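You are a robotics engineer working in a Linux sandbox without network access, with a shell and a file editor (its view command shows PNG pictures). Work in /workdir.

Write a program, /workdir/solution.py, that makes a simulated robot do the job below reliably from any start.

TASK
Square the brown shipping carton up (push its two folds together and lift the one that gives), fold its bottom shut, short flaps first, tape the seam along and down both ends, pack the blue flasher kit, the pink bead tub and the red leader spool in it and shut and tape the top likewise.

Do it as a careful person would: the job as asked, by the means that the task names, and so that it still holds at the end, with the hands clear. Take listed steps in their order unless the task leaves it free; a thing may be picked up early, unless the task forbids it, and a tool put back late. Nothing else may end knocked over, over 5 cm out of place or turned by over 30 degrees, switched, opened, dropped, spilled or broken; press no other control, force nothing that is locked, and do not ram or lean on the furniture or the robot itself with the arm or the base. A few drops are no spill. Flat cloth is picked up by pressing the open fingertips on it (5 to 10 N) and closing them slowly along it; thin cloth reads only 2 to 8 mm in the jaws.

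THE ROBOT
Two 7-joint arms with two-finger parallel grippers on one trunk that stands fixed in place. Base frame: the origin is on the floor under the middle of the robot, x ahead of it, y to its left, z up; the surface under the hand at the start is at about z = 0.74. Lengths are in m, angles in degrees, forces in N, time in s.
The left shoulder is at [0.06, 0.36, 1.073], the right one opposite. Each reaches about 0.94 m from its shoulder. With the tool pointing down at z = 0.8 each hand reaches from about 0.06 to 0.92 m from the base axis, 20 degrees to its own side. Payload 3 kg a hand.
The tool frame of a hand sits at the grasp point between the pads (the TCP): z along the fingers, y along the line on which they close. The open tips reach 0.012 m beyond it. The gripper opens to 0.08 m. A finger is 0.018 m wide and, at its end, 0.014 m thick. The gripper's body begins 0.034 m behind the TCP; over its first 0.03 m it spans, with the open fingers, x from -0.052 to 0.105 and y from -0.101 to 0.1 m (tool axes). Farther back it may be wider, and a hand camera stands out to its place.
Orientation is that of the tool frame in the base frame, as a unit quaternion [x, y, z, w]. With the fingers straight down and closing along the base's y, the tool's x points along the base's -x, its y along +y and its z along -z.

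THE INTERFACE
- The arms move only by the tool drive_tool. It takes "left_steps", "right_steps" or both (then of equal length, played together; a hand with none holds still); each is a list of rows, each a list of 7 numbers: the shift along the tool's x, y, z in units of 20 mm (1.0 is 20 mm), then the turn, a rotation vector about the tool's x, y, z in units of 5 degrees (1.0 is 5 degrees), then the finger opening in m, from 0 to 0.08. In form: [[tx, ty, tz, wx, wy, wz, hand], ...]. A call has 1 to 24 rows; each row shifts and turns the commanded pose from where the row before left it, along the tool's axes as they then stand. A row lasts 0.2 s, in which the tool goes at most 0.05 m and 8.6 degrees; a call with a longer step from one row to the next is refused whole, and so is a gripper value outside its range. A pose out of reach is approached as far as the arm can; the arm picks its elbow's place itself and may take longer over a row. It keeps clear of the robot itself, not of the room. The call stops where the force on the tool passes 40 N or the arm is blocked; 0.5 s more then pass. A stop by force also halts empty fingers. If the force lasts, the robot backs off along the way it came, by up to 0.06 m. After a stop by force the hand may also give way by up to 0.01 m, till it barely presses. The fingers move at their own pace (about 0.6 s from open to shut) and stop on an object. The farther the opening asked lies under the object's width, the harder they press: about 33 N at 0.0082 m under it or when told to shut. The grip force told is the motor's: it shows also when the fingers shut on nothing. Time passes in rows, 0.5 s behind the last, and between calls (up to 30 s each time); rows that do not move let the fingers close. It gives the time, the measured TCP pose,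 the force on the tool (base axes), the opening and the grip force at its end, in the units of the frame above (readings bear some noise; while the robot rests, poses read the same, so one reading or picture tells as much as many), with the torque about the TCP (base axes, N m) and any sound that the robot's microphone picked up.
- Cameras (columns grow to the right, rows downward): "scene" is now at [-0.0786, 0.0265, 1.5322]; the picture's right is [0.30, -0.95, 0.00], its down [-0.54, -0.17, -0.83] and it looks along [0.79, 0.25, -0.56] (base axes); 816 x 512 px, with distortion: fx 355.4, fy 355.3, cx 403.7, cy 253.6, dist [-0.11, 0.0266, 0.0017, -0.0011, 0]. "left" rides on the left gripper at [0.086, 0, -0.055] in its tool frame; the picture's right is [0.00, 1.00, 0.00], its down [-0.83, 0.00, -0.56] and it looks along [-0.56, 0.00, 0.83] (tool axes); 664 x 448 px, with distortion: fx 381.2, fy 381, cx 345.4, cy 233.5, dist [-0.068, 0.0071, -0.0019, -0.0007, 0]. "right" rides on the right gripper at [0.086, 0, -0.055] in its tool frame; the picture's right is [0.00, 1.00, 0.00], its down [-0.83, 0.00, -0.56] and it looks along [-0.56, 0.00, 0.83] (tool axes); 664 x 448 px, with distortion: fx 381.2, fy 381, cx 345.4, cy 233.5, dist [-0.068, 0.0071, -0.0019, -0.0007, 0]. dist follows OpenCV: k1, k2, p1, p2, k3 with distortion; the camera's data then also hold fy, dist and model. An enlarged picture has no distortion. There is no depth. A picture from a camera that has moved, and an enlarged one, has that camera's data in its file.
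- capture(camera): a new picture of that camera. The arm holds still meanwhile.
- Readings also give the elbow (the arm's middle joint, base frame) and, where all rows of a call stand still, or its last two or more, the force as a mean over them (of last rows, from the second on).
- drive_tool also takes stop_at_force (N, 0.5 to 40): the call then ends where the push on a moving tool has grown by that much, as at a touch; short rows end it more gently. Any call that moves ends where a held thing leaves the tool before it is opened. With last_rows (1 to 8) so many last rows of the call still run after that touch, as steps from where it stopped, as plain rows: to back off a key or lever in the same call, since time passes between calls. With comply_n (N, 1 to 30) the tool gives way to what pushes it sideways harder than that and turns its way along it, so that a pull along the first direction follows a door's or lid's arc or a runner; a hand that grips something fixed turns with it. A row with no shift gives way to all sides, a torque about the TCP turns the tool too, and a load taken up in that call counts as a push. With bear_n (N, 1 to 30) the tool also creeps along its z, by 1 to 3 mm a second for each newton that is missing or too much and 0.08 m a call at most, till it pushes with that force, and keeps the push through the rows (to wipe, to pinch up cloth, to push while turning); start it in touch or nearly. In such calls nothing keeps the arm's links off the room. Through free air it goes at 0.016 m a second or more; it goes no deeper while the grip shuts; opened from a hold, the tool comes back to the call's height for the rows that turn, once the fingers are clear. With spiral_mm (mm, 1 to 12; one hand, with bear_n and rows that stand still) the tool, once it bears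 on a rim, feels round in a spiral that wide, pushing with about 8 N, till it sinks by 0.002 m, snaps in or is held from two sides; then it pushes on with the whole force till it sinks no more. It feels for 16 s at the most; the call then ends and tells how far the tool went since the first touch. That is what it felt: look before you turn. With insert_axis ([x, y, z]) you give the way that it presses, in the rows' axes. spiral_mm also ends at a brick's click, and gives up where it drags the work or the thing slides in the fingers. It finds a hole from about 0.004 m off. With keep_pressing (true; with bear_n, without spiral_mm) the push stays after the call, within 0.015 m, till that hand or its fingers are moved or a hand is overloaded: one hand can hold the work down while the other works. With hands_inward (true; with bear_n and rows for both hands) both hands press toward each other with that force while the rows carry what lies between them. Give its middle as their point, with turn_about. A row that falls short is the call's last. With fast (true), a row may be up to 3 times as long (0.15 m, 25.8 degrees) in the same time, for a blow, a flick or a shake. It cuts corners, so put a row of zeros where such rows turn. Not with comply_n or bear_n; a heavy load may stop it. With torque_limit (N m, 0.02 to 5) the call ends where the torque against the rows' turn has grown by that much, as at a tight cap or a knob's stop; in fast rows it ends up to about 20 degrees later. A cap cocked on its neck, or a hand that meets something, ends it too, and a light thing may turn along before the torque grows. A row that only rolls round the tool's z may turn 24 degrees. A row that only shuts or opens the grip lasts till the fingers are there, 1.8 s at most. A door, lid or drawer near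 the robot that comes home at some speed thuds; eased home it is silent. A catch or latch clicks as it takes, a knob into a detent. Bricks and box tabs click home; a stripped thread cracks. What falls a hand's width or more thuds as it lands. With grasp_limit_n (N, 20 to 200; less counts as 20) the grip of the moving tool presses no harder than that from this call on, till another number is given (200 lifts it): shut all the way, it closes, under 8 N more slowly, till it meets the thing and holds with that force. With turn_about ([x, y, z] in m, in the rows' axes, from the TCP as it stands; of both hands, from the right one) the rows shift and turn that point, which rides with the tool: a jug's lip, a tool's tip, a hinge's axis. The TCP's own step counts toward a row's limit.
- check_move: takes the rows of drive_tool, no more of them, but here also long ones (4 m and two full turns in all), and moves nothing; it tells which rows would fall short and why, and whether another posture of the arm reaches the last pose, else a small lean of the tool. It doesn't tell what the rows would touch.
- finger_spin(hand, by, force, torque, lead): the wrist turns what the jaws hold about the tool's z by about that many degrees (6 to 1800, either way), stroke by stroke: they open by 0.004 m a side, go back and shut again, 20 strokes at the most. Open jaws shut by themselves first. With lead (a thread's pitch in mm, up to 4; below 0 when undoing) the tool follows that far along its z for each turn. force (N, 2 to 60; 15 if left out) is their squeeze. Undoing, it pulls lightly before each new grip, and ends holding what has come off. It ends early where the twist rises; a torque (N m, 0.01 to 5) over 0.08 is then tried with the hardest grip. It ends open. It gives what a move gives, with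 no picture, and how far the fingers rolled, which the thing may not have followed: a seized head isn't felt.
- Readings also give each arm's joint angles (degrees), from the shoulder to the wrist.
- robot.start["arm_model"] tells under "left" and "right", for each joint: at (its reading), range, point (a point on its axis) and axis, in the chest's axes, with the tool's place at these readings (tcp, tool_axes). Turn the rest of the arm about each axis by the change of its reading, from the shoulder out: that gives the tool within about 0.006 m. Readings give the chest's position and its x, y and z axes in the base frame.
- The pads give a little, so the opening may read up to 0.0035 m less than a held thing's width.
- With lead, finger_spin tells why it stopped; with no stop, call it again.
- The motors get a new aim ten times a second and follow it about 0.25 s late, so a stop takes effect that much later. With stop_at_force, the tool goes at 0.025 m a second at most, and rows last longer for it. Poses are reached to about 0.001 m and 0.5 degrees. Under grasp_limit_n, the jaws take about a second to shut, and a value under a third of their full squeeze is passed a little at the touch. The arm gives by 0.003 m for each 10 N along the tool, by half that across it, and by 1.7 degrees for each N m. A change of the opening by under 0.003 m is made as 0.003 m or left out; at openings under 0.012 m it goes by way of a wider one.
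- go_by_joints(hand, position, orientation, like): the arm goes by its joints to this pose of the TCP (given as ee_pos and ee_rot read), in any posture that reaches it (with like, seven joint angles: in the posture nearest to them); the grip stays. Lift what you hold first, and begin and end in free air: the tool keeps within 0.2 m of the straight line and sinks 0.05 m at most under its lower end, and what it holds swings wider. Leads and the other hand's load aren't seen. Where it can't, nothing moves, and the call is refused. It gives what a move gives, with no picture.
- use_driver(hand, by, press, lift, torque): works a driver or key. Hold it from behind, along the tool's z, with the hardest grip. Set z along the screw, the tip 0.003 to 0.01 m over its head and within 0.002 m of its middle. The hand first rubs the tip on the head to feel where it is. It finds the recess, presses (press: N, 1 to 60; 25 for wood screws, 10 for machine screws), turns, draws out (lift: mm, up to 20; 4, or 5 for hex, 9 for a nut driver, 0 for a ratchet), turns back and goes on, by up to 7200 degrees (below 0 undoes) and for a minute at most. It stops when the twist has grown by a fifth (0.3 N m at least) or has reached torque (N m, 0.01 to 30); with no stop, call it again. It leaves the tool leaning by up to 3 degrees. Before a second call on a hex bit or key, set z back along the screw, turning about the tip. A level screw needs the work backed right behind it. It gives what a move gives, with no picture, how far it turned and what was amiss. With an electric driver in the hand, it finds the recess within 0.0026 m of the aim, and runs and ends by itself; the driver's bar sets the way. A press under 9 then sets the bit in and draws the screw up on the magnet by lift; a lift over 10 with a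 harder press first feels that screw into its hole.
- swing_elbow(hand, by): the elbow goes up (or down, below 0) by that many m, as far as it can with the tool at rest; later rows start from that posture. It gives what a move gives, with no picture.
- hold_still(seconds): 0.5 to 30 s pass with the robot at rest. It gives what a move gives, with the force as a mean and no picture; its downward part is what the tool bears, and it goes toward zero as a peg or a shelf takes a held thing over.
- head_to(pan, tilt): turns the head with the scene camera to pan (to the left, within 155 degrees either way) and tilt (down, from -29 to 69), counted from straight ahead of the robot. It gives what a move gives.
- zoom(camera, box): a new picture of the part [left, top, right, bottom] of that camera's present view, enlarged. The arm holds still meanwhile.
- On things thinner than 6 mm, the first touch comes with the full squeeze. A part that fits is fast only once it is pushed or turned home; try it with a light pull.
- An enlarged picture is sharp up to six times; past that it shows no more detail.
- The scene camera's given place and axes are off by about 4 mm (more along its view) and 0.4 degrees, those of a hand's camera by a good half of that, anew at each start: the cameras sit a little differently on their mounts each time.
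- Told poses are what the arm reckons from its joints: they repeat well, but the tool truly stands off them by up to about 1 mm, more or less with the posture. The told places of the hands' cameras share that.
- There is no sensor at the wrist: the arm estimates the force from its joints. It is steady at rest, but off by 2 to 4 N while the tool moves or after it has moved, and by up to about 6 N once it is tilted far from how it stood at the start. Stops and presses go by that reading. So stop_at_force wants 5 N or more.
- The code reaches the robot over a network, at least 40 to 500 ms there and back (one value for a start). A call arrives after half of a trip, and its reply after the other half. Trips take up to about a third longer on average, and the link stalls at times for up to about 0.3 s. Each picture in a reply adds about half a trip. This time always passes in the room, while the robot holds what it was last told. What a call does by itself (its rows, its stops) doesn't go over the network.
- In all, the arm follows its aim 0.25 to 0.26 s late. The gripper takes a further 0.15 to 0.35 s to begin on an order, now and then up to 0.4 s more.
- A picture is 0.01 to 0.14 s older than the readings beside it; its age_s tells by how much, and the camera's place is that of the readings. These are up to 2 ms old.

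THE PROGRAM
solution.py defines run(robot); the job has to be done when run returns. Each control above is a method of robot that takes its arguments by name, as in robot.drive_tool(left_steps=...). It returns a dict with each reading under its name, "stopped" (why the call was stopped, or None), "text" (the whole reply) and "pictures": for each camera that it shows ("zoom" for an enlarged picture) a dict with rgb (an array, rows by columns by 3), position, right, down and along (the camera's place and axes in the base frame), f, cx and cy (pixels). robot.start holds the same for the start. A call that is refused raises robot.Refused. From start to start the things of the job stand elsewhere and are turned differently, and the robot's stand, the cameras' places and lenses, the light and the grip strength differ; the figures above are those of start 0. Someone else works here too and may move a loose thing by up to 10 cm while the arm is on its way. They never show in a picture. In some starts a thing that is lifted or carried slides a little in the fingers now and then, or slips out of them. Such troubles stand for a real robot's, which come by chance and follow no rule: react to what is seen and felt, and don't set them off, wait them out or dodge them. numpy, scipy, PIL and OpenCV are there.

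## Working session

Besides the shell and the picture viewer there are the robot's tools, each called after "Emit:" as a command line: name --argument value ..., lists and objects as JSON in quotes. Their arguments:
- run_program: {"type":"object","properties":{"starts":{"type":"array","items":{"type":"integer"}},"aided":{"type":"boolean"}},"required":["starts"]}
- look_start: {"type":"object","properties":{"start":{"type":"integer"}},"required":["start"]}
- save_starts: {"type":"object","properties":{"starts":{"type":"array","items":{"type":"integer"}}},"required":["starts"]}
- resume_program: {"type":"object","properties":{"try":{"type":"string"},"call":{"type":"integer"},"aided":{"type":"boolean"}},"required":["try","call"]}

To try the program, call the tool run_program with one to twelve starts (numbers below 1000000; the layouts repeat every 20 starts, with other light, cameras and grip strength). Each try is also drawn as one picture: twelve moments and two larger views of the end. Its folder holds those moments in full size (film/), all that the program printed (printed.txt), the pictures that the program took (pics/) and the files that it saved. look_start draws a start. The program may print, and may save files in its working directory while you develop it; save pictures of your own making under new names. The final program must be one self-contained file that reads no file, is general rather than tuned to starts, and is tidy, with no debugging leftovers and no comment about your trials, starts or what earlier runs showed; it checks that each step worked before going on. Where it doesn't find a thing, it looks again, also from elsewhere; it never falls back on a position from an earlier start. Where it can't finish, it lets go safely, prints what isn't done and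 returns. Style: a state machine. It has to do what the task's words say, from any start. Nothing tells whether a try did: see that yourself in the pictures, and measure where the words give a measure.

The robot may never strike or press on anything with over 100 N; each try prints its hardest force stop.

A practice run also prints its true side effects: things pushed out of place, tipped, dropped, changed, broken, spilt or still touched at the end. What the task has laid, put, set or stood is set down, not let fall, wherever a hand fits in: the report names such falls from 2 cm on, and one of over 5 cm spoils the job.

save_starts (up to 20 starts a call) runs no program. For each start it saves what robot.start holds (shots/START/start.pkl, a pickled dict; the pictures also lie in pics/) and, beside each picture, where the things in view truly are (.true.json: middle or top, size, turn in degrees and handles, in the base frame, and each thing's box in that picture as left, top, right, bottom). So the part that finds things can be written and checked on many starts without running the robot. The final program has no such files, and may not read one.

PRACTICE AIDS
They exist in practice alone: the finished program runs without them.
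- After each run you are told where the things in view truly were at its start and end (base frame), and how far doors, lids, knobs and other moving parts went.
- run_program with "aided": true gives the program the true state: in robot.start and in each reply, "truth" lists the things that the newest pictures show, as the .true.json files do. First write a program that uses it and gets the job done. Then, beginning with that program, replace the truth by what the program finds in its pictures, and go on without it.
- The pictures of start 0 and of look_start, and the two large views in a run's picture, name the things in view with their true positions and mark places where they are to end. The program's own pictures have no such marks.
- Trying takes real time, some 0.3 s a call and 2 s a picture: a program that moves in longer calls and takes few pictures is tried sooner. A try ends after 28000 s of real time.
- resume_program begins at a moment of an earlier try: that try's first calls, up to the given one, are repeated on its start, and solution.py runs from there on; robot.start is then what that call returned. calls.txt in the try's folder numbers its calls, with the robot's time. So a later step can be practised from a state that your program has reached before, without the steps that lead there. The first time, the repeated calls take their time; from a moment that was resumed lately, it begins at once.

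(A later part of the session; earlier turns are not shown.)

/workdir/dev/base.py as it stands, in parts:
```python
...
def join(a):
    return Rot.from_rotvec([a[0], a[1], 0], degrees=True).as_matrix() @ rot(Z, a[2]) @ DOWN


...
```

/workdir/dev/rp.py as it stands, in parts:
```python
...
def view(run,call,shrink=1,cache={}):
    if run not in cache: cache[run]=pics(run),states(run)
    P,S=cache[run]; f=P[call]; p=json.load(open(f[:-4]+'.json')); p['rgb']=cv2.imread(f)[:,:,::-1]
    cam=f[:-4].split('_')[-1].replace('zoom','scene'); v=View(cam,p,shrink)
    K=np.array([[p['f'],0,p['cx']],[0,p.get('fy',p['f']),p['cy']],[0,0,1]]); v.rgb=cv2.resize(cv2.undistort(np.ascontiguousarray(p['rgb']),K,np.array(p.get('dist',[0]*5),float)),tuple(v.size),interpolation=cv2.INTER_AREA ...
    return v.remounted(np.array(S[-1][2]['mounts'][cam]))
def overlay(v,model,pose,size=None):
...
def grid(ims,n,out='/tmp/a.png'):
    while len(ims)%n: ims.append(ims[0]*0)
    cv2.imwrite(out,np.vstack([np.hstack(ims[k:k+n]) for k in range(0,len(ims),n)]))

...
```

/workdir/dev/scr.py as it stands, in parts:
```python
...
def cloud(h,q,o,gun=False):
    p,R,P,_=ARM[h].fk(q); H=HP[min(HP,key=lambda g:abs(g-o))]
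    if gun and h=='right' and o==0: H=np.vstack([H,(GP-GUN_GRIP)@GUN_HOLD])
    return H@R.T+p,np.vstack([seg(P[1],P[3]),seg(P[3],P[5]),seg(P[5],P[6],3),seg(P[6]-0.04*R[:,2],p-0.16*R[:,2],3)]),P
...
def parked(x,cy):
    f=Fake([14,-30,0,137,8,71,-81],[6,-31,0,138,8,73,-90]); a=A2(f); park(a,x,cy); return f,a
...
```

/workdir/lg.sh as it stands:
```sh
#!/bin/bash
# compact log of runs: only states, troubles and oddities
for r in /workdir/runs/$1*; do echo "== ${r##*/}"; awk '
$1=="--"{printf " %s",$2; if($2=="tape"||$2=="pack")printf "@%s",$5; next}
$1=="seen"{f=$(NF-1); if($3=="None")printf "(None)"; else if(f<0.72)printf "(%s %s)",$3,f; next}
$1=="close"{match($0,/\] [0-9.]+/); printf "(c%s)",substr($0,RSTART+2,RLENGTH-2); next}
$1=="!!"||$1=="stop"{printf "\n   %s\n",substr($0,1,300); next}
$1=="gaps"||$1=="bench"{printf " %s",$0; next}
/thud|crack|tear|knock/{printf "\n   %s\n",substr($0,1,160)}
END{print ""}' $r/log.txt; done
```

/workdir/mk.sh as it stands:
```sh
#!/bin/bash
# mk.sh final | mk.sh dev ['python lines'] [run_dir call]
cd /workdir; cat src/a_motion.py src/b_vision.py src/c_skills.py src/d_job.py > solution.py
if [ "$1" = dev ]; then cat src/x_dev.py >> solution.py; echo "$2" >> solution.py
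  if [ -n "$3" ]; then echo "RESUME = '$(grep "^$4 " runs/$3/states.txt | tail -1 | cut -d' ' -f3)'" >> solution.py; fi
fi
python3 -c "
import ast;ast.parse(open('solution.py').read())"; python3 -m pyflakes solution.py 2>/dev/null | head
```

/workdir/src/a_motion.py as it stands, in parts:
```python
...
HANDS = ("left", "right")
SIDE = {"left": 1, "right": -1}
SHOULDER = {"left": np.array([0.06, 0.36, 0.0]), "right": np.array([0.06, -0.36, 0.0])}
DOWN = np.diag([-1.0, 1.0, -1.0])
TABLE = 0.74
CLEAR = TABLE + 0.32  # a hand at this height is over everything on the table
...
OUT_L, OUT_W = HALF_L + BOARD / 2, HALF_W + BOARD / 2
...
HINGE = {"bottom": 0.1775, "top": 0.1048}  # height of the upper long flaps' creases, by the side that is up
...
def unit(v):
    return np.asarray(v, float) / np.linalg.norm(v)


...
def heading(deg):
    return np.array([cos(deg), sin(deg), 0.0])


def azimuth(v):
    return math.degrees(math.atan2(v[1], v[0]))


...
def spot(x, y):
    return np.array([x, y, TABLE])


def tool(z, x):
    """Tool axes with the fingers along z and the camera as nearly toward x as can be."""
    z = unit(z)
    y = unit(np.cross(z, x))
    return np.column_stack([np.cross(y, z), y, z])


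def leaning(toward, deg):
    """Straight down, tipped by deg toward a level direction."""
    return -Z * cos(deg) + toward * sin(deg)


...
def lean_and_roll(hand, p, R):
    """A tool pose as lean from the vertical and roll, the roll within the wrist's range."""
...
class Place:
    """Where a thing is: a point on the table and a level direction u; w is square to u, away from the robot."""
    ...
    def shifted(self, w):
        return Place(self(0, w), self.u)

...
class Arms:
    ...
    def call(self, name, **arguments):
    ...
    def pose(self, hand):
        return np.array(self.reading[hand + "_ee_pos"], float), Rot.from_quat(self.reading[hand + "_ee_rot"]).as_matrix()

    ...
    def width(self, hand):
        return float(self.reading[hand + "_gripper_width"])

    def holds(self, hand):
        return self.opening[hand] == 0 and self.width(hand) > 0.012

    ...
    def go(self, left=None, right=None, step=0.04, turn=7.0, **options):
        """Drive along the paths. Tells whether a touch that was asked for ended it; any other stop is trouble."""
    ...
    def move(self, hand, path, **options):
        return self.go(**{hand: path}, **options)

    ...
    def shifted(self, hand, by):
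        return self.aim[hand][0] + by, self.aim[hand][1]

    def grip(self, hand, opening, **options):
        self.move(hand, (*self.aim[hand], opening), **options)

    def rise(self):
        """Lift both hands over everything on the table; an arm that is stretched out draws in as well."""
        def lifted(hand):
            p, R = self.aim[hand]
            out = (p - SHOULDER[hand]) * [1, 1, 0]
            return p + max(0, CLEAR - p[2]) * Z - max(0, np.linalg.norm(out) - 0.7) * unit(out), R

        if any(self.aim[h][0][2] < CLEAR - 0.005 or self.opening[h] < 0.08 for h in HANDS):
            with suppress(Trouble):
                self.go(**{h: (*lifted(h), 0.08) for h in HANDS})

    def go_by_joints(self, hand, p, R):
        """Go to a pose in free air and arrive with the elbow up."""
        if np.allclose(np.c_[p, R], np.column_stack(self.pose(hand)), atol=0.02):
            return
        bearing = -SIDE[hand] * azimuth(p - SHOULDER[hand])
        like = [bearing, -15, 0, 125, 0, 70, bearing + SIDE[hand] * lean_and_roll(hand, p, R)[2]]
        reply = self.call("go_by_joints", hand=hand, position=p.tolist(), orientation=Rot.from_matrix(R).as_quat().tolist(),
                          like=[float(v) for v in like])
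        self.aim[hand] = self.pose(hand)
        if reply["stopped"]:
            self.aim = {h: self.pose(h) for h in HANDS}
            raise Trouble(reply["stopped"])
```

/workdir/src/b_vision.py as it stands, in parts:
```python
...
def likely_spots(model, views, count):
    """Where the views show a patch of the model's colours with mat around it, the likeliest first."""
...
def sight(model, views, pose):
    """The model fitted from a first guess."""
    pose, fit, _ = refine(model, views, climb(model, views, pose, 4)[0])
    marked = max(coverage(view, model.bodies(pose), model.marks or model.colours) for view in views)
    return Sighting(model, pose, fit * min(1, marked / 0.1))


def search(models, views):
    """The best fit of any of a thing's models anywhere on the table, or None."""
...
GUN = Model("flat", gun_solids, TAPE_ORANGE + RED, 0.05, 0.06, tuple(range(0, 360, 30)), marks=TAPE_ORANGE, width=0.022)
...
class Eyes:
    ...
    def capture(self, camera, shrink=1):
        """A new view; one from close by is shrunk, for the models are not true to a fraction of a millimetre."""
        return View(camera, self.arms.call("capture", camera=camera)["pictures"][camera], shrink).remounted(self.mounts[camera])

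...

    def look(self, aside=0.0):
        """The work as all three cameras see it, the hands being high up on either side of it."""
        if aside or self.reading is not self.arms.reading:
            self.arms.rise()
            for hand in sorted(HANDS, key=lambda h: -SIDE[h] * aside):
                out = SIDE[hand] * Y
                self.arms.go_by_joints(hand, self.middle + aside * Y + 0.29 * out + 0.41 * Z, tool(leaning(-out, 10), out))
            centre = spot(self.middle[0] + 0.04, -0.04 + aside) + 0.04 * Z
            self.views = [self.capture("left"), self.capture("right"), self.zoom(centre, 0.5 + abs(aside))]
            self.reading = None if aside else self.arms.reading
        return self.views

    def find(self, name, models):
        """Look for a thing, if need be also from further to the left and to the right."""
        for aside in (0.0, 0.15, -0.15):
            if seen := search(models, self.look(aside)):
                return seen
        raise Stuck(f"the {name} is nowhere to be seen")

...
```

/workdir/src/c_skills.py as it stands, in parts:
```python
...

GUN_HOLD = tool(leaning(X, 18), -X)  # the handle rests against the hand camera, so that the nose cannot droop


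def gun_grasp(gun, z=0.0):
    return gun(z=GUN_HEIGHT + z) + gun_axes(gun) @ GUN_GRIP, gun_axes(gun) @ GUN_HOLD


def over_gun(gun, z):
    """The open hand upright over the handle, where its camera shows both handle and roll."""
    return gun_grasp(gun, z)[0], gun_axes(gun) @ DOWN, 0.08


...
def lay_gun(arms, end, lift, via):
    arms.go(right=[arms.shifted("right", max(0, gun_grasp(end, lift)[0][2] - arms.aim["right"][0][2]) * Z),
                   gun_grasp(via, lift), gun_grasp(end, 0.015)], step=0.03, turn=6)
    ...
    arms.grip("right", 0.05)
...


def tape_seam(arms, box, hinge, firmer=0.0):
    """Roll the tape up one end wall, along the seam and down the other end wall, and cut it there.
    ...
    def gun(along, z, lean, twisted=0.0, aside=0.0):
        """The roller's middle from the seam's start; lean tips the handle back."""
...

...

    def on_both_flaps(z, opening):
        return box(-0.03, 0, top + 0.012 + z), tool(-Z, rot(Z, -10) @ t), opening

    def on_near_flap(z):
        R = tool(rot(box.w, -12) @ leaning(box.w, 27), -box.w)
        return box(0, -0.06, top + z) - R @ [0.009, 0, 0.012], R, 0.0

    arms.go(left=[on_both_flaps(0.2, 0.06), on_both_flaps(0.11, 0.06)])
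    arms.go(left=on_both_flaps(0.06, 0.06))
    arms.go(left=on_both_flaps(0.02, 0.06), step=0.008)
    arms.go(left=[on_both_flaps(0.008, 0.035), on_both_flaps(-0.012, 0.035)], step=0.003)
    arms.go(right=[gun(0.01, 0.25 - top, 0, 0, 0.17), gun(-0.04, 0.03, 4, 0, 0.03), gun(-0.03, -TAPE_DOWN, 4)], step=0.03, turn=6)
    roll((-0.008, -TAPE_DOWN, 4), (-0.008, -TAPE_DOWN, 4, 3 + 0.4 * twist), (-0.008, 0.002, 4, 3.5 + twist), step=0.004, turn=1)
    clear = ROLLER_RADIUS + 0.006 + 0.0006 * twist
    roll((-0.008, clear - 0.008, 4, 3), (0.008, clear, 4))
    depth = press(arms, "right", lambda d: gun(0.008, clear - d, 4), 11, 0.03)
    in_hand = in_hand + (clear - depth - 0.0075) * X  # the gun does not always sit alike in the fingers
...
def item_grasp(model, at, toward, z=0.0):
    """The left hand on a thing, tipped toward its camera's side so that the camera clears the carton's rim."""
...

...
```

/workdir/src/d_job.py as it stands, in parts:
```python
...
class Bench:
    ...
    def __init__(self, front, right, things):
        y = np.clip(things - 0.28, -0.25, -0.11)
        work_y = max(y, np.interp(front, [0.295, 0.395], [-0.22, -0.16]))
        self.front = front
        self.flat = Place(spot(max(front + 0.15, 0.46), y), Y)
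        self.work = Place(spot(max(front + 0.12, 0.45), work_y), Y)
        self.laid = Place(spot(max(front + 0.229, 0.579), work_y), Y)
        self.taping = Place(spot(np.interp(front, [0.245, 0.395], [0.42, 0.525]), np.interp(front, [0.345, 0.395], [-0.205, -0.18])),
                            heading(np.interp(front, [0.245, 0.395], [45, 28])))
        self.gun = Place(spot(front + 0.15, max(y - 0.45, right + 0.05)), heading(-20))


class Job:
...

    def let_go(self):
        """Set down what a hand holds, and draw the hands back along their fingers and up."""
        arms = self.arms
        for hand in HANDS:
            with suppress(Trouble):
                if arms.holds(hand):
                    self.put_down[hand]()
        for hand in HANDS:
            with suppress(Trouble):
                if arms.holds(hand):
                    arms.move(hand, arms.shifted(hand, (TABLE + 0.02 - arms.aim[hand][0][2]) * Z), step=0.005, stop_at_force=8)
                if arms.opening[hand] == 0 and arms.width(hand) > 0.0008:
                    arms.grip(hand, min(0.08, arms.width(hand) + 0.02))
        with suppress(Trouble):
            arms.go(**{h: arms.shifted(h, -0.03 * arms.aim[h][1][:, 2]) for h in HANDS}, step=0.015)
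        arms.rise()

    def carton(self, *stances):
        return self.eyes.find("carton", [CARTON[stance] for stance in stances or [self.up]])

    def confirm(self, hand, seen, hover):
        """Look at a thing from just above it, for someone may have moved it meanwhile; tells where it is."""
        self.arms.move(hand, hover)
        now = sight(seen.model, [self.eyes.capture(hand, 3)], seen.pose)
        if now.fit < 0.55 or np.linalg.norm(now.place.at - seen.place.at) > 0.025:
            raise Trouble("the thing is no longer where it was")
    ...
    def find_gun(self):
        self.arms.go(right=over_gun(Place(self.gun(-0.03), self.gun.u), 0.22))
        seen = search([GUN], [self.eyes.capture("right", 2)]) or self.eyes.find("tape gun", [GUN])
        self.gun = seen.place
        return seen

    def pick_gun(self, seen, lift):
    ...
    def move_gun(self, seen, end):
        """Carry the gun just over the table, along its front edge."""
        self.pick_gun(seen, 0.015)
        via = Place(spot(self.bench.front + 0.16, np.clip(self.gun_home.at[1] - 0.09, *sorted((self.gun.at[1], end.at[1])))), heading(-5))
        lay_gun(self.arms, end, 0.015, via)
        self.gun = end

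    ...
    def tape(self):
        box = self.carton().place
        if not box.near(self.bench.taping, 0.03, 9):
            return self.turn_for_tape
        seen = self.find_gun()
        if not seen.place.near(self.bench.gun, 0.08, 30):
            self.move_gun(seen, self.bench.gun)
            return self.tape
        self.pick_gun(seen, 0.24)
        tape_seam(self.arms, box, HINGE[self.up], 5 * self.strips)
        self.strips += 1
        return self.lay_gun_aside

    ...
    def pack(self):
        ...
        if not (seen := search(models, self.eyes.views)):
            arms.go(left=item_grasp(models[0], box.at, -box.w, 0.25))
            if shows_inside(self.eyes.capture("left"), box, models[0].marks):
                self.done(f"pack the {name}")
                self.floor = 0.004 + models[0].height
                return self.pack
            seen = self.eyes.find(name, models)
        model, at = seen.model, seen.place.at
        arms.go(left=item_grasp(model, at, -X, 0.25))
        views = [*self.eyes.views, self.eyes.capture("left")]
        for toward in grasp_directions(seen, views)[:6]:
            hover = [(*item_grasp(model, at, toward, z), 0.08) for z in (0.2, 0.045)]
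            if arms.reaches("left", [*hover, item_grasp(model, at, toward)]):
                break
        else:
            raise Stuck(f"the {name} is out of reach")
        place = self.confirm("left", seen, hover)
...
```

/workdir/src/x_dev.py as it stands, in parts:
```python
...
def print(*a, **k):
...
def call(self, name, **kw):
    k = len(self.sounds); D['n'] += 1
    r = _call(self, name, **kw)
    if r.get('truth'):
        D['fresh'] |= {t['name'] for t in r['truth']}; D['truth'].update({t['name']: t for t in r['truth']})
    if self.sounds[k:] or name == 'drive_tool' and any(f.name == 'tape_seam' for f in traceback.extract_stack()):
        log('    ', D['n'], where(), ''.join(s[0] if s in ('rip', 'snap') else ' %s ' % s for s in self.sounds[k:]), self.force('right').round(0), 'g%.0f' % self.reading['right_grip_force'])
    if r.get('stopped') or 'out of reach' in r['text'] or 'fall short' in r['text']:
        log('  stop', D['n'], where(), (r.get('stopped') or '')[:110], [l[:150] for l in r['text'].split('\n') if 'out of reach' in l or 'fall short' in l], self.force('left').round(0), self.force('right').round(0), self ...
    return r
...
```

```bash
cd /workdir; sed -i 's/\$1=="!!"||\$1=="stop"{/$1=="stop"\&\&\/lower_item.*as was asked\/{next}\n$1=="!!"||$1=="stop"{if($1=="stop"\&\&++ns>6)next; /; s/printf "\\n   %s\\n",substr(\$0,1,300)/printf "\\n   %s",substr($0,1,330)/' lg.sh; ./lg.sh 075_start9 | head -8; ./lg.sh 075_start7; sed -n '/^-- tape top call 367/,/^-- turn_for/p' runs/075_start15/log.txt | cut -c1-260; grep -n "make_room" -A3 runs/075_start6/log.txt | head -12 | cut -c1-250; sed -n 976,980p runs/075_start15/solution.py
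```

```text
== 075_start9
 survey   bench [ 0.245 -0.725  0.166] make_room(c0.85)
     stop 20 make_room:1168/move_gun:1149/lay_gun:946  ["right hand out of reach, approached as far as the arm can: row 3 (row 3: the arm would meet the robot's body; short by 0.013 m and 0.0 degrees)"] [ 2. -0.  1.] [ 0.  0. -1.] [0.5   0.209 1.15 ] [ 0.352 -0.567  0.869]
   !! 20 make_room: the right hand does not reach
     stop 21 let_go:1119  ["right hand out of reach, approached as far as the arm can: row 1 (row 1: the arm would meet the robot's body; short by 0.01 m and 0.0 degrees)"] [ 0. -0. -1.] [ 0.  0. -1.] [0.5   0.212 1.16 ] [ 0.352 -0.567  0.868]
     stop 22 let_go:1120/rise:247  ["right hand out of reach, approached as far as the arm can: row 1 (row 1: the arm would meet the robot's body; short by 0.036 m and 0.0 degrees)"] [ 0. -0. -0.] [-0.  0. -2.] [0.5   0.212 1.16 ] [ 0.352 -0.567  0.871] make_room
     stop 23 make_room:1165/find_gun:1134  ["right hand out of reach, approached as far as the arm can: row 1 (row 1: the arm would meet the robot's body; short by 0.039 m and 6.0 degrees)"] [ 0. -0. -0.] [-0.  0. -2.] [0.5   0.212 1.16 ] [ 0.352 -0.567  0.871]
   !! 23 make_room: the right hand does not reach
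== 075_start7
 survey   bench [ 0.39  -0.685  0.203] make_room(c0.84) make_room draw_out draw_out open_up open_up square stand_up stand_up fold_short fold_long fold_long turn_for_tape turn_for_tape tape@129(c0.80) lay_gun_aside lay_gun_aside turn_back turn_back check_tape   gaps [0. 0. 0.] lay_down lay_down set_upright set_upright spread spread pack@231(c0.87) pack@246(c0.00)
   !! 256 pack: the thing is no longer where it was pack@258(c0.82) pack@278(c0.90) pack@299 fold_short fold_long fold_long fold_long turn_for_tape turn_for_tape tape@369(c0.80) lay_gun_aside lay_gun_aside turn_back turn_back check_tape   gaps [0. 0. 0.] return_gun(c0.82) return_gun
   !! 447 The carton is packed and taped.
-- tape top call 367 t 843
  seen 367 top [ 462 -208   36   90   48   50   89   88] 0.97 2s
  seen 369 flat [ 454 -640  -20] 0.77 0s
  close 371 flat [ 454 -640  -20] 0.79 kit[0.457, -0.202, 0.759] y126 t0 C[0.506, -0.268, 0.792] y-144 t90 btf=48 fbf=90 ftf=48 ltf=87 lw=90 rtf=87 tub[0.441, -0.181, 0.791] y-134 t0 spool[0.478, -0.229, 0.79] y42 t0 gun[0.452, -0.636, 0.769] y-20 t0
     377 tape:1241/tape_seam:974  [-2.  1. -4.] g21
     378 tape:1241/tape_seam:975  [-2.  0. -4.] g21
     379 tape:1241/tape_seam:976  [-2.  0. -5.] g21
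     380 tape:1241/tape_seam:977  [-2.  0. -5.] g21
     381 tape:1241/tape_seam:978  [-4. -2. -2.] g21
     382 tape:1241/tape_seam:978  [-3. -2. -2.] g21
     383 tape:1241/tape_seam:979  [-3. -1. -2.] g21
  stop 383 tape:1241/tape_seam:979 stopped in row 3 (right hand): the arm was blocked (upper arm on the other arm); the commanded pose is now the [] [-2. -1.  9.] [-3. -1. -2.] [ 0.438 -0.225  0.858] [ 0.614 -0.102  0.969]
!! 383 tape: stopped in row 3 (right hand): the arm was blocked (upper arm on the other arm); the commanded pose is now the measured one
  true kit[0.456, -0.213, 0.758] y107 t0 C[0.48, -0.291, 0.792] y-163 t90 bbf=90 btf=52 fbf=90 ftf=52 lbf=90 ltf=87 lw=90 rtf=87 tub[0.446, -0.188, 0.79] y-153 t0 spool[0.466, -0.245, 0.789] y24 t0 gun[0.452, -0.639, 0.769] y-20 t0
-- tape top call 390 t 904
  seen 395 top [ 459 -220   17   90   53   54   97   99] 0.98 2s
  true kit[0.456, -0.213, 0.758] y107 t0 C[0.48, -0.291, 0.792] y-163 t90 btf=52 ftf=52 ltf=87 rtf=87 tub[0.446, -0.188, 0.79] y-153 t0 spool[0.466, -0.245, 0.789] y24 t0 gun[0.452, -0.639, 0.769] y-20 t0
-- turn_for_tape top call 395 t 911
10:-- make_room bottom call 8 t 9
11-  seen 10 None 0s
12-  seen 16 flat [ 567 -395   11] 0.84 2s
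13-  close 18 flat [ 567 -396   11] 0.81 kit[0.658, 0.241, 0.755] y-80 t0 C[0.565, -0.046, 0.742] y-83 t0 tub[0.589, 0.123, 0.757] y-71 t0 spool[0.471, 0.183, 0.756] y-94 t0 gun[0.567, -0.396, 0.769] y11 t0
--
15:-- make_room bottom call 27 t 45
16-  seen 29 flat [ 489 -635  -20] 0.78 0s
17-  true kit[0.658, 0.241, 0.755] y-80 t0 C[0.565, -0.046, 0.742] y-83 t0 tub[0.589, 0.123, 0.757] y-71 t0 spool[0.471, 0.183, 0.756] y-94 t0 gun[0.49, -0.635, 0.769] y-20 t0
18--- draw_out bottom call 29 t 46
    arms.go(left=on_both_flaps(0.02, 0.06), step=0.008)
    arms.go(left=[on_both_flaps(0.008, 0.035), on_both_flaps(-0.012, 0.035)], step=0.003)
    arms.go(right=[gun(0.01, 0.25 - top, 0, 0, 0.17), gun(-0.04, 0.03, 4, 0, 0.03), gun(-0.03, -TAPE_DOWN, 4)], step=0.03, turn=6)
    roll((-0.008, -TAPE_DOWN, 4), (-0.008, -TAPE_DOWN, 4, 3 + 0.4 * twist), (-0.008, 0.002, 4, 3.5 + twist), step=0.004, turn=1)
    clear = ROLLER_RADIUS + 0.006 + 0.0006 * twist
```

View /workdir/runs/075_start0/film.png

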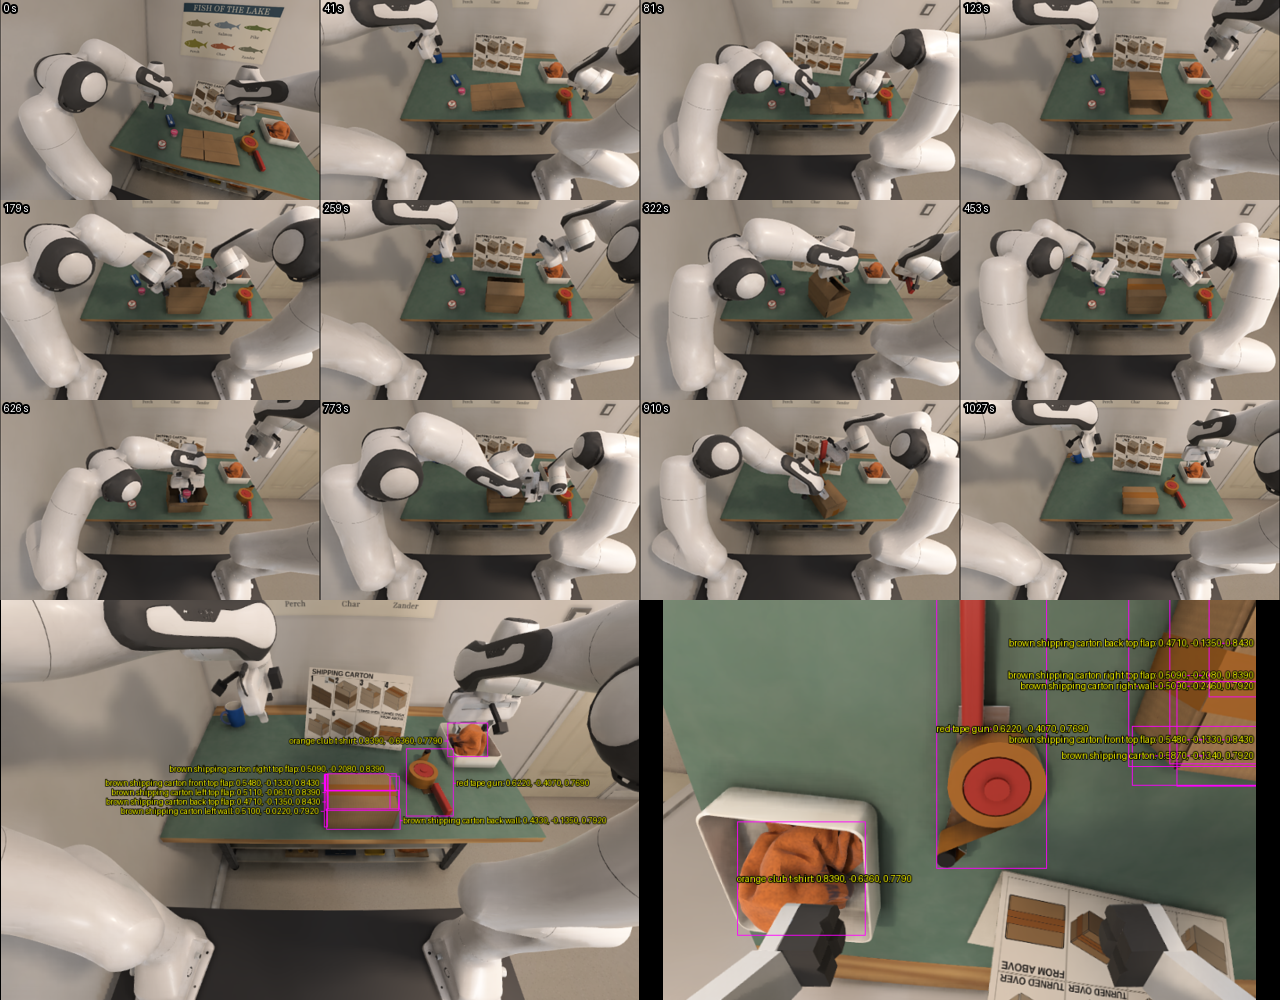

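```bash
cd /workdir/dev; cat > k10.py <<'EOF'
from scr import *
np.set_printoptions(precision=0,suppress=True,linewidth=200)
def trial(x,y,az,up,gun,cy=-0.18,like=None,verbose=False):
    f,a=parked(0.45,cy); tape=Place(spot(x,y),heading(az)); aside=Place(spot(*gun),heading(-20)); H=HINGE[up]
    p,R,_=over_gun(Place(aside(-0.03),aside.u),0.22)
    if like is None: a.go(right=(p,R))
    else:
        b=azimuth(p-SHOULDER['right']); f.go_by_joints('right',p,Rot.from_matrix(R).as_quat(),[b+like[0],like[1],like[2],125,like[3],70,b-lean_and_roll('right',p,R)[2]]); a.aim['right']=(p,R)
    q0=f.q['right'].copy()
    a.go(right=[over_gun(aside,0.085),gun_grasp(aside)]); a.go(right=gun_grasp(aside,0.24)); k=len(f.trace); a.opening['right']=0; msg=''
    try: tape_seam(a,tape,H); lay_gun(a,aside,0.24,aside)
    except Trouble: msg='T'
    best=(9,)
    for n,t in enumerate(f.trace[k::2]):
        L,R=cloud('left',*t['left']),cloud('right',*t['right'])
        d=min(cKDTree(L[1]).query(R[1])[0].min()-0.11,cKDTree(L[0]).query(R[1])[0].min()-0.055)
        if d<best[0]: best=d,n,t['right'][0],R[2][3]*1000,L[2][5]*1000
    q=np.array([t['right'][0] for t in f.trace[k:]]); d=np.minimum(q-RA.rng[:,0],RA.rng[:,1]-q).min(0); d[3]=min(q[:,3].min()-27,d[3])
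    return '%s aa%4.0f @%d lim%3.0f(j%d)'%(msg,best[0]*1000,best[1],d.min(),d.argmin()+1)+(' %s %s %s %s'%(q0,*best[2:]) if verbose else '')
CASES=[(0.426,-0.208,42,(0.43,-0.6)),(0.462,-0.208,36,(0.452,-0.636)),(0.495,-0.208,31,(0.49,-0.63)),(0.527,-0.19,25,(0.54,-0.62))]
if __name__=='__main__':
  for c in CASES:
    for up in HINGE: print(c[:3],up,trial(*c[:3],up,c[3],verbose=True))
EOF
python3 k10.py; python3 - <<'EOF'
from rp import *
v=view('075_start6',10,2); t=np.array([0.567,-0.396,11]); s=sight(GUN,[v],t); print(s.fit,likely_spots(GUN,[v],8)*1000); grid([overlay(v,GUN,t)],1)
EOF
```

```text
(0.426, -0.208, 42) bottom  aa  63 @33 lim  5(j1) [-45. -23.   7. 156.   4.  47. -21.] [-39.  50.  65.  99.  23.  85.  70.] [ 312. -470. 1250.] [ 367. -148. 1126.]
(0.426, -0.208, 42) top  aa  68 @61 lim  5(j1) [-45. -23.   7. 156.   4.  47. -21.] [-54.  42.  72. 113.  26.  84.  62.] [ 258. -501. 1291.] [ 367. -148. 1099.]
(0.462, -0.208, 36) bottom  aa -20 @36 lim  1(j1) [-44. -16.   4. 149.   1.  47. -21.] [-131.  -47.  121.   91.   84.  128.   45.] [ 285. -212. 1258.] [ 396. -148. 1126.]
(0.462, -0.208, 36) top  aa   2 @37 lim  1(j1) [-44. -16.   4. 149.   1.  47. -21.] [-133.  -54.  124.   91.   86.  126.   39.] [ 301. -199. 1224.] [ 397. -148. 1054.]
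(0.495, -0.208, 31) bottom  aa  65 @32 lim  9(j1) [-40. -11.   4. 144.   1.  47. -17.] [-33.  53.  56.  84.  26.  85.  73.] [ 333. -454. 1225.] [ 424. -148. 1126.]
(0.495, -0.208, 31) top  aa  71 @33 lim  7(j1) [-40. -11.   4. 144.   1.  47. -17.] [-31.  59.  53.  84.  24.  81.  68.] [ 348. -455. 1195.] [ 424. -148. 1054.]
(0.527, -0.19, 25) bottom  aa  62 @32 lim  9(j4) [-36.  -5.   4. 138.   1.  47. -12.] [-21.  49.  39.  76.  40.  87.  69.] [ 341. -410. 1232.] [ 449. -131. 1126.]
(0.527, -0.19, 25) top  aa  67 @33 lim  9(j4) [-36.  -5.   4. 138.   1.  47. -12.] [-19.  55.  37.  77.  38.  84.  65.] [ 356. -410. 1203.] [ 449. -131. 1054.]
0.7948717948717948 [[ 685. -410.]
 [ 575. -410.]
 [ 735. -605.]
 [ 830. -180.]]
```

View /tmp/a.png

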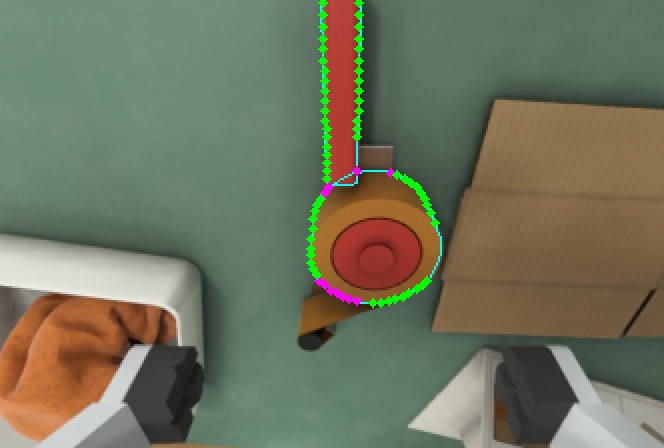

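```bash
cd /workdir/dev; cat > k11.py <<'EOF'
from k10 import *
def one(like):
    return str(like)+'\n'+'\n'.join('   '+' | '.join(trial(*c[:3],up,c[3],like=like,verbose=up=='top') for up in HINGE) for c in CASES)
with Pool(2) as p: print('\n'.join(p.map(one,[(35,-20,-30,-10),(55,-28,-45,-20),(70,-38,-55,-30),(-110,30,125,-20)])))
EOF
python3 k11.py
```

```text
(35, -20, -30, -10)
    aa  41 @33 lim 11(j4) |  aa  54 @34 lim 11(j4) [ -9. -26. -30. 155. -17.  49.  -5.] [-23.  43.  42.  98.  34.  87.  56.] [ 322. -412. 1261.] [ 368. -148. 1054.]
    aa  32 @33 lim 16(j4) |  aa  44 @34 lim 15(j4) [ -9. -18. -32. 149. -13.  48. -10.] [-10.  42.  24.  90.  46.  92.  53.] [ 329. -376. 1258.] [ 397. -148. 1054.]
    aa  18 @32 lim 13(j4) |  aa  32 @33 lim 13(j4) [ -3. -13. -33. 144. -10.  47.  -9.] [ 3. 44.  4. 81. 58. 98. 52.] [ 339. -339. 1241.] [ 424. -148. 1054.]
    aa  15 @32 lim  7(j4) |  aa  27 @33 lim  7(j4) [  3.  -6. -35. 138.  -5.  48.  -8.] [ 13.  49. -13.  74.  71. 102.  54.] [ 348. -310. 1218.] [ 449. -131. 1054.]
(55, -28, -45, -20)
    aa  25 @33 lim  9(j4) |  aa  44 @34 lim  9(j4) [  6. -31. -45. 155. -28.  52.   3.] [-6. 37. 21. 97. 46. 94. 49.] [ 313. -358. 1280.] [ 368. -148. 1054.]
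    aa  18 @33 lim 16(j4) |  aa  34 @34 lim 15(j4) [  9. -23. -49. 148. -23.  50.  -3.] [ 5. 40.  4. 89. 55. 99. 49.] [ 323. -332. 1264.] [ 397. -148. 1054.]
    aa   6 @32 lim 13(j4) |  aa  23 @33 lim 13(j4) [ 16. -18. -52. 144. -19.  49.  -2.] [ 13.  45. -10.  81.  65. 104.  50.] [ 337. -311. 1239.] [ 424. -148. 1054.]
    aa   4 @32 lim  6(j4) |  aa  18 @33 lim  6(j4) [ 26. -10. -58. 138. -11.  48.  -4.] [ 21.  51. -24.  74.  78. 107.  53.] [ 347. -289. 1212.] [ 449. -131. 1054.]
(70, -38, -55, -30)
    aa  -2 @36 lim  2(j3) |  aa  22 @37 lim  5(j3) [ 16. -38. -54. 154. -36.  56.  10.] [ 46.  44. -47.  97.  73. 120.  36.] [ 282. -214. 1263.] [ 368. -148. 1054.]
    aa -10 @35 lim  2(j3) |  aa  11 @36 lim  7(j3) [ 21. -31. -60. 147. -33.  54.   5.] [ 39.  46. -43.  91.  77. 118.  40.] [ 305. -233. 1248.] [ 397. -148. 1054.]
    aa -17 @32 lim  1(j3) |  aa   3 @34 lim  1(j3) [ 30. -26. -66. 143. -30.  53.   6.] [ 33.  51. -40.  82.  82. 116.  46.] [ 328. -251. 1224.] [ 424. -148. 1054.]
    aa  73 @59 lim  3(j4) |  aa  73 @60 lim  0(j3) [ 44. -20. -75. 137. -25.  51.   6.] [ 133.  -50. -114.   99.   27.   75.   69.] [ 293. -502. 1253.] [ 449. -131. 1076.]
(-110, 30, 125, -20)
    aa  62 @33 lim  4(j1) |  aa  68 @61 lim  4(j1) [-160.   41.  122.  153.  -41.   59.   13.] [-54.  41.  71. 113.  27.  84.  61.] [ 257. -498. 1294.] [ 367. -148. 1099.]
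    aa  66 @33 lim  6(j1) |  aa  68 @61 lim  6(j1) [-160.   30.  120.  147.  -33.   54.    5.] [-52.  44.  69. 108.  27.  82.  64.] [ 268. -501. 1282.] [ 396. -148. 1099.]
    aa -52 @40 lim  1(j1) |  aa -41 @34 lim  1(j1) [-155.   22.  119.  143.  -25.   51.    3.] [-130.  -76.  102.   83.  119.  141.   50.] [ 322. -175. 1132.] [ 424. -148. 1054.]
    aa -50 @42 lim  0(j1) |  aa -46 @37 lim  0(j2) [-142.   14.  111.  137.  -18.   49.    1.] [-133.  -75.  105.   81.  121.  136.   56.] [ 330. -187. 1135.] [ 449. -131. 1054.]
```

```bash
cd /workdir/dev; cat > k12.py <<'EOF'
from scr import *
np.set_printoptions(precision=0,suppress=True,linewidth=200)
from k10 import CASES
def trial(x,y,az,up,gun,like,cy=-0.18):
    f,a=parked(0.45,cy); tape=Place(spot(x,y),heading(az)); aside=Place(spot(*gun),heading(-20)); H=HINGE[up]
    a.go(right=over_gun(Place(aside(-0.03),aside.u),0.22))
    a.go(right=[over_gun(aside,0.085),gun_grasp(aside)]); a.go(right=gun_grasp(aside,0.24)); k=len(f.trace); a.opening['right']=0; f.open['right']=0; msg=''
    go=a.go; info={}
    def go2(left=None,right=None,**kw):
        if isinstance(right,list) and len(right)==3 and not info:
            p,R,_=right[0]; n=len(f.trace); f.go_by_joints('right',p,Rot.from_matrix(R).as_quat(),like); a.aim['right']=(p,R); info['q']=f.q['right'].copy()
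            P=np.vstack([cloud('right',*t['right'],True)[0] for t in f.trace[n:]]); info['box']=np.r_[P[:,2].min()-TABLE,P[:,0].max()]*1000
            c=(P-tape.at)@np.c_[tape.u,tape.w,Z]; info['c']=np.linalg.norm(np.maximum(np.abs(c)-[OUT_L,OUT_W,H],0),axis=1).min()*1000; right=right[1:]
        return go(left,right,**kw)
    a.go=go2
    try: tape_seam(a,tape,H); lay_gun(a,aside,0.24,aside)
    except Trouble: msg='T'
    best=(9,); hh=9
    for n,t in enumerate(f.trace[k::2]):
        L,R=cloud('left',*t['left']),cloud('right',*t['right'],True)
        d=min(cKDTree(L[1]).query(R[1])[0].min()-0.11,cKDTree(L[0]).query(R[1])[0].min()-0.055); hh=min(hh,cKDTree(L[0]).query(R[0])[0].min(),cKDTree(L[1]).query(R[0])[0].min()-0.055)
        if d<best[0]: best=d,n,t['right'][0]
    q=np.array([t['right'][0] for t in f.trace[k:]]); d=np.minimum(q-RA.rng[:,0],RA.rng[:,1]-q).min(0); d[3]=min(q[:,3].min()-27,d[3])
    return '%s aa%4.0f @%d hh%3.0f lim%3.0f(j%d) %s low,far %s carton %.0f end %s'%(msg,best[0]*1000,best[1],hh*1000,d.min(),d.argmin()+1,info['q'],info['box'],info['c'],q[-1,:3])
def one(like): return str(like)+'\n'+'\n'.join('   '+trial(*c[:3],up,c[3],like) for c in CASES for up in HINGE)
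if __name__=='__main__':
  with Pool(2) as p: print('\n'.join(p.map(one,[[-55,40,65,100,30,90,60],[-70,50,80,100,15,85,70]])))
EOF
python3 k12.py
```

```text
[-55, 40, 65, 100, 30, 90, 60]
    aa  60 @29 hh  9 lim  5(j1) [-40.  52.  62.  67.  23. 114.  75.] low,far [136. 842.] carton 90 end [-154.   30.  103.]
    aa  67 @30 hh  9 lim  0(j1) [-40.  52.  62.  67.  23. 114.  75.] low,far [136. 842.] carton 149 end [-159.   24.  109.]
    aa  63 @28 hh  9 lim  8(j1) [-39.  55.  60.  61.  23. 113.  77.] low,far [238. 855.] carton 90 end [-146.   21.   97.]
    aa  69 @29 hh  9 lim  2(j6) [-39.  55.  60.  61.  23. 113.  77.] low,far [238. 855.] carton 149 end [ -4.  16. -48.]
    aa  66 @28 hh  9 lim  9(j1) [-37.  57.  58.  54.  24. 113.  80.] low,far [225. 866.] carton 90 end [-133.   13.   91.]
    aa  68 @56 hh  9 lim  8(j1) [-37.  57.  58.  54.  24. 113.  80.] low,far [225. 866.] carton 149 end [-134.   12.   92.]
    aa  68 @55 hh  9 lim  3(j4) [-37.  58.  57.  53.  25. 108.  82.] low,far [164. 868.] carton 90 end [-104.   11.   68.]
    aa  68 @56 hh  9 lim  4(j4) [-37.  58.  57.  53.  25. 108.  82.] low,far [164. 868.] carton 146 end [-102.   10.   67.]
[-70, 50, 80, 100, 15, 85, 70]
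    aa  68 @56 hh  9 lim  5(j1) [-45.  60.  74.  68.  13. 112.  81.] low,far [176. 842.] carton 90 end [-146.   70.   94.]
    aa  68 @57 hh  9 lim  5(j1) [-45.  60.  74.  68.  13. 112.  81.] low,far [176. 842.] carton 149 end [-147.   59.   95.]
    aa  73 @55 hh  9 lim 13(j4) [-43.  62.  73.  61.  14. 111.  83.] low,far [233. 855.] carton 90 end [-141.   63.   92.]
    aa  73 @56 hh  9 lim 13(j4) [-43.  62.  73.  61.  14. 111.  83.] low,far [233. 855.] carton 149 end [-141.   53.   91.]
    aa  68 @55 hh  9 lim  9(j4) [-40.  64.  71.  54.  13. 111.  85.] low,far [213. 866.] carton 90 end [-132.   51.   89.]
    aa  68 @56 hh  9 lim 10(j4) [-40.  64.  71.  54.  13. 111.  85.] low,far [213. 866.] carton 149 end [-132.   41.   88.]
    aa  68 @55 hh  9 lim  2(j4) [-40.  64.  70.  53.  14. 106.  86.] low,far [155. 868.] carton 90 end [-119.   38.   81.]
    aa  68 @56 hh  9 lim  3(j4) [-40.  64.  70.  53.  14. 106.  86.] low,far [155. 868.] carton 138 end [-117.   31.   79.]
```

```bash
cd /workdir; python3 - <<'EOF'
def sub(f,*pairs):
    s=open(f).read()
    for a,b in pairs:
        assert s.count(a)==1,(s.count(a),a)
        s=s.replace(a,b)
    open(f,'w').write(s)
open('dev/ed.py','w').write('''def sub(f,*pairs):
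    f='/workdir/src/'+f; s=open(f).read()
    for a,b in pairs:
        assert s.count(a)==1,(s.count(a),a)
        s=s.replace(a,b)
    open(f,'w').write(s)
''')
s=open('src/a_motion.py').read()
old=s[s.index("    def rise(self):"):s.index("        reply = self.call(\"go_by_joints\"")]
sub('src/a_motion.py',(old,'''    def rise(self, hands=HANDS):
        """Lift the open hands over everything on the table, with the arms neither stretched out nor folded up."""
        def lifted(hand):
            p, R = self.aim[hand]
            wrist = (p - 0.2 * R[:, 2] - SHOULDER[hand]) * [1, 1, 0]
            return p + max(0, CLEAR - p[2]) * Z + np.clip(np.linalg.norm(wrist), 0.33, 0.7) * unit(wrist) - wrist, R, 0.08

        if any(self.aim[h][0][2] < CLEAR - 0.005 or self.opening[h] < 0.08 for h in hands):
            with suppress(Trouble):
                self.go(**{h: lifted(h) for h in hands})

    def go_by_joints(self, hand, p, R, like=None):
        """Go to a pose in free air and arrive with joint angles like those given, or else with the elbow up."""
        if np.allclose(np.c_[p, R], np.column_stack(self.pose(hand)), atol=0.02):
            return
        bearing = -SIDE[hand] * azimuth(p - SHOULDER[hand])
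        like = like or [bearing, -15, 0, 125, 0, 70, bearing + SIDE[hand] * lean_and_roll(hand, p, R)[2]]
'''))
sub('src/c_skills.py',('''    arms.go(left=[on_both_flaps(0.2, 0.06), on_both_flaps(0.11, 0.06)])
''','''    arms.go_by_joints("right", *gun(0.01, 0.25 - top, 0, 0, 0.17)[:2], like=ELBOW_OUT)
    arms.go(left=[on_both_flaps(0.2, 0.06), on_both_flaps(0.11, 0.06)])
'''),
('''so that the nose cannot droop
''','''so that the nose cannot droop
ELBOW_OUT = (-45, 55, 65, 65, 20, 110, 75)  # joint angles that keep the right arm away from the left one while it tapes
'''))
s=open('src/d_job.py').read()
old=s[s.index("    def let_go(self):"):s.index("    def carton(self")]
sub('src/d_job.py',(old,'''    def let_go(self):
        """Get the hands clear, an empty one first; a hand that holds something sets it down."""
        arms = self.arms
        loaded = [hand for hand in HANDS if arms.holds(hand)]
        self.withdraw([hand for hand in HANDS if hand not in loaded])
        for hand in loaded:
            with suppress(Trouble):
                self.eyes.stand_back(next(h for h in HANDS if h != hand))
                self.put_down[hand]()
            with suppress(Trouble):
                if arms.holds(hand):
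                    arms.move(hand, arms.shifted(hand, (TABLE + 0.02 - arms.aim[hand][0][2]) * Z), step=0.005, stop_at_force=8)
            self.withdraw([hand])

    def withdraw(self, hands):
        """Open the fingers a little if they are on something, and draw the hands back along them and up."""
        arms = self.arms
        for hand in hands:
            with suppress(Trouble):
                if arms.opening[hand] == 0 and arms.width(hand) > 0.0008:
                    arms.grip(hand, min(0.08, arms.width(hand) + 0.02))
                arms.move(hand, arms.shifted(hand, -0.03 * arms.aim[hand][1][:, 2]), step=0.015)
        arms.rise(hands)

'''),
('''Place(spot(front + 0.15, max(y - 0.45, right + 0.05)), heading(-20))''','''Place(spot(max(front + 0.15, 0.43), max(min(y - 0.45, -0.6), right + 0.05)), heading(-20))'''),
('spot(self.bench.front + 0.16, ','spot(self.bench.gun.at[0] + 0.01, '),
('        self.front = front\n',''),
('''        seen = search([GUN], [self.eyes.capture("right", 2)]) or self.eyes.find("tape gun", [GUN])
''','''        views = [self.eyes.capture("right", 2)]
        if (seen := sight(GUN, views, [*self.gun.at[:2], azimuth(self.gun.u)])).fit < 0.7:
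            seen = search([GUN], views) or self.eyes.find("tape gun", [GUN])
'''),
('''        self.pick_gun(seen, 0.24)
''','''        self.pick_gun(seen, 0.24)
        self.put_down["right"] = partial(lay_gun, self.arms, self.gun, HINGE[self.up] + 0.225, self.gun)
'''),
('arms.go(left=item_grasp(model, at, -X, 0.25))','arms.go(left=(at - 0.05 * X + 0.25 * Z, DOWN))'))
sub('src/b_vision.py',('''    def look(self, aside=0.0):
        """The work as all three cameras see it, the hands being high up on either side of it."""''','''    def stand_back(self, hand, aside=0.0):
        """Take the hand high up on its own side of the work, with its camera on it."""
        out = SIDE[hand] * Y
        self.arms.go_by_joints(hand, self.middle + aside * Y + 0.29 * out + 0.41 * Z, tool(leaning(-out, 10), out))

    def look(self, aside=0.0):
        """The work as all three cameras see it."""'''),
('''                out = SIDE[hand] * Y
                self.arms.go_by_joints(hand, self.middle + aside * Y + 0.29 * out + 0.41 * Z, tool(leaning(-out, 10), out))
''','''                self.stand_back(hand, aside)
'''))
sub('src/x_dev.py',("'g%.0f' % self.reading['right_grip_force'])","'g%.0f' % self.reading['right_grip_force'], np.round(self.reading['right_joint angles']).astype(int))"),
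("name == 'drive_tool' and any(f.name == 'tape_seam'","name in ('drive_tool', 'go_by_joints') and any(f.name in ('tape_seam', 'lay_gun')"))
EOF
./mk.sh dev; grep -n "ELBOW_OUT" solution.py | head
```

```text
929:ELBOW_OUT = (-45, 55, 65, 65, 20, 110, 75)  # joint angles that keep the right arm away from the left one while it tapes
979:    arms.go_by_joints("right", *gun(0.01, 0.25 - top, 0, 0, 0.17)[:2], like=ELBOW_OUT)
```

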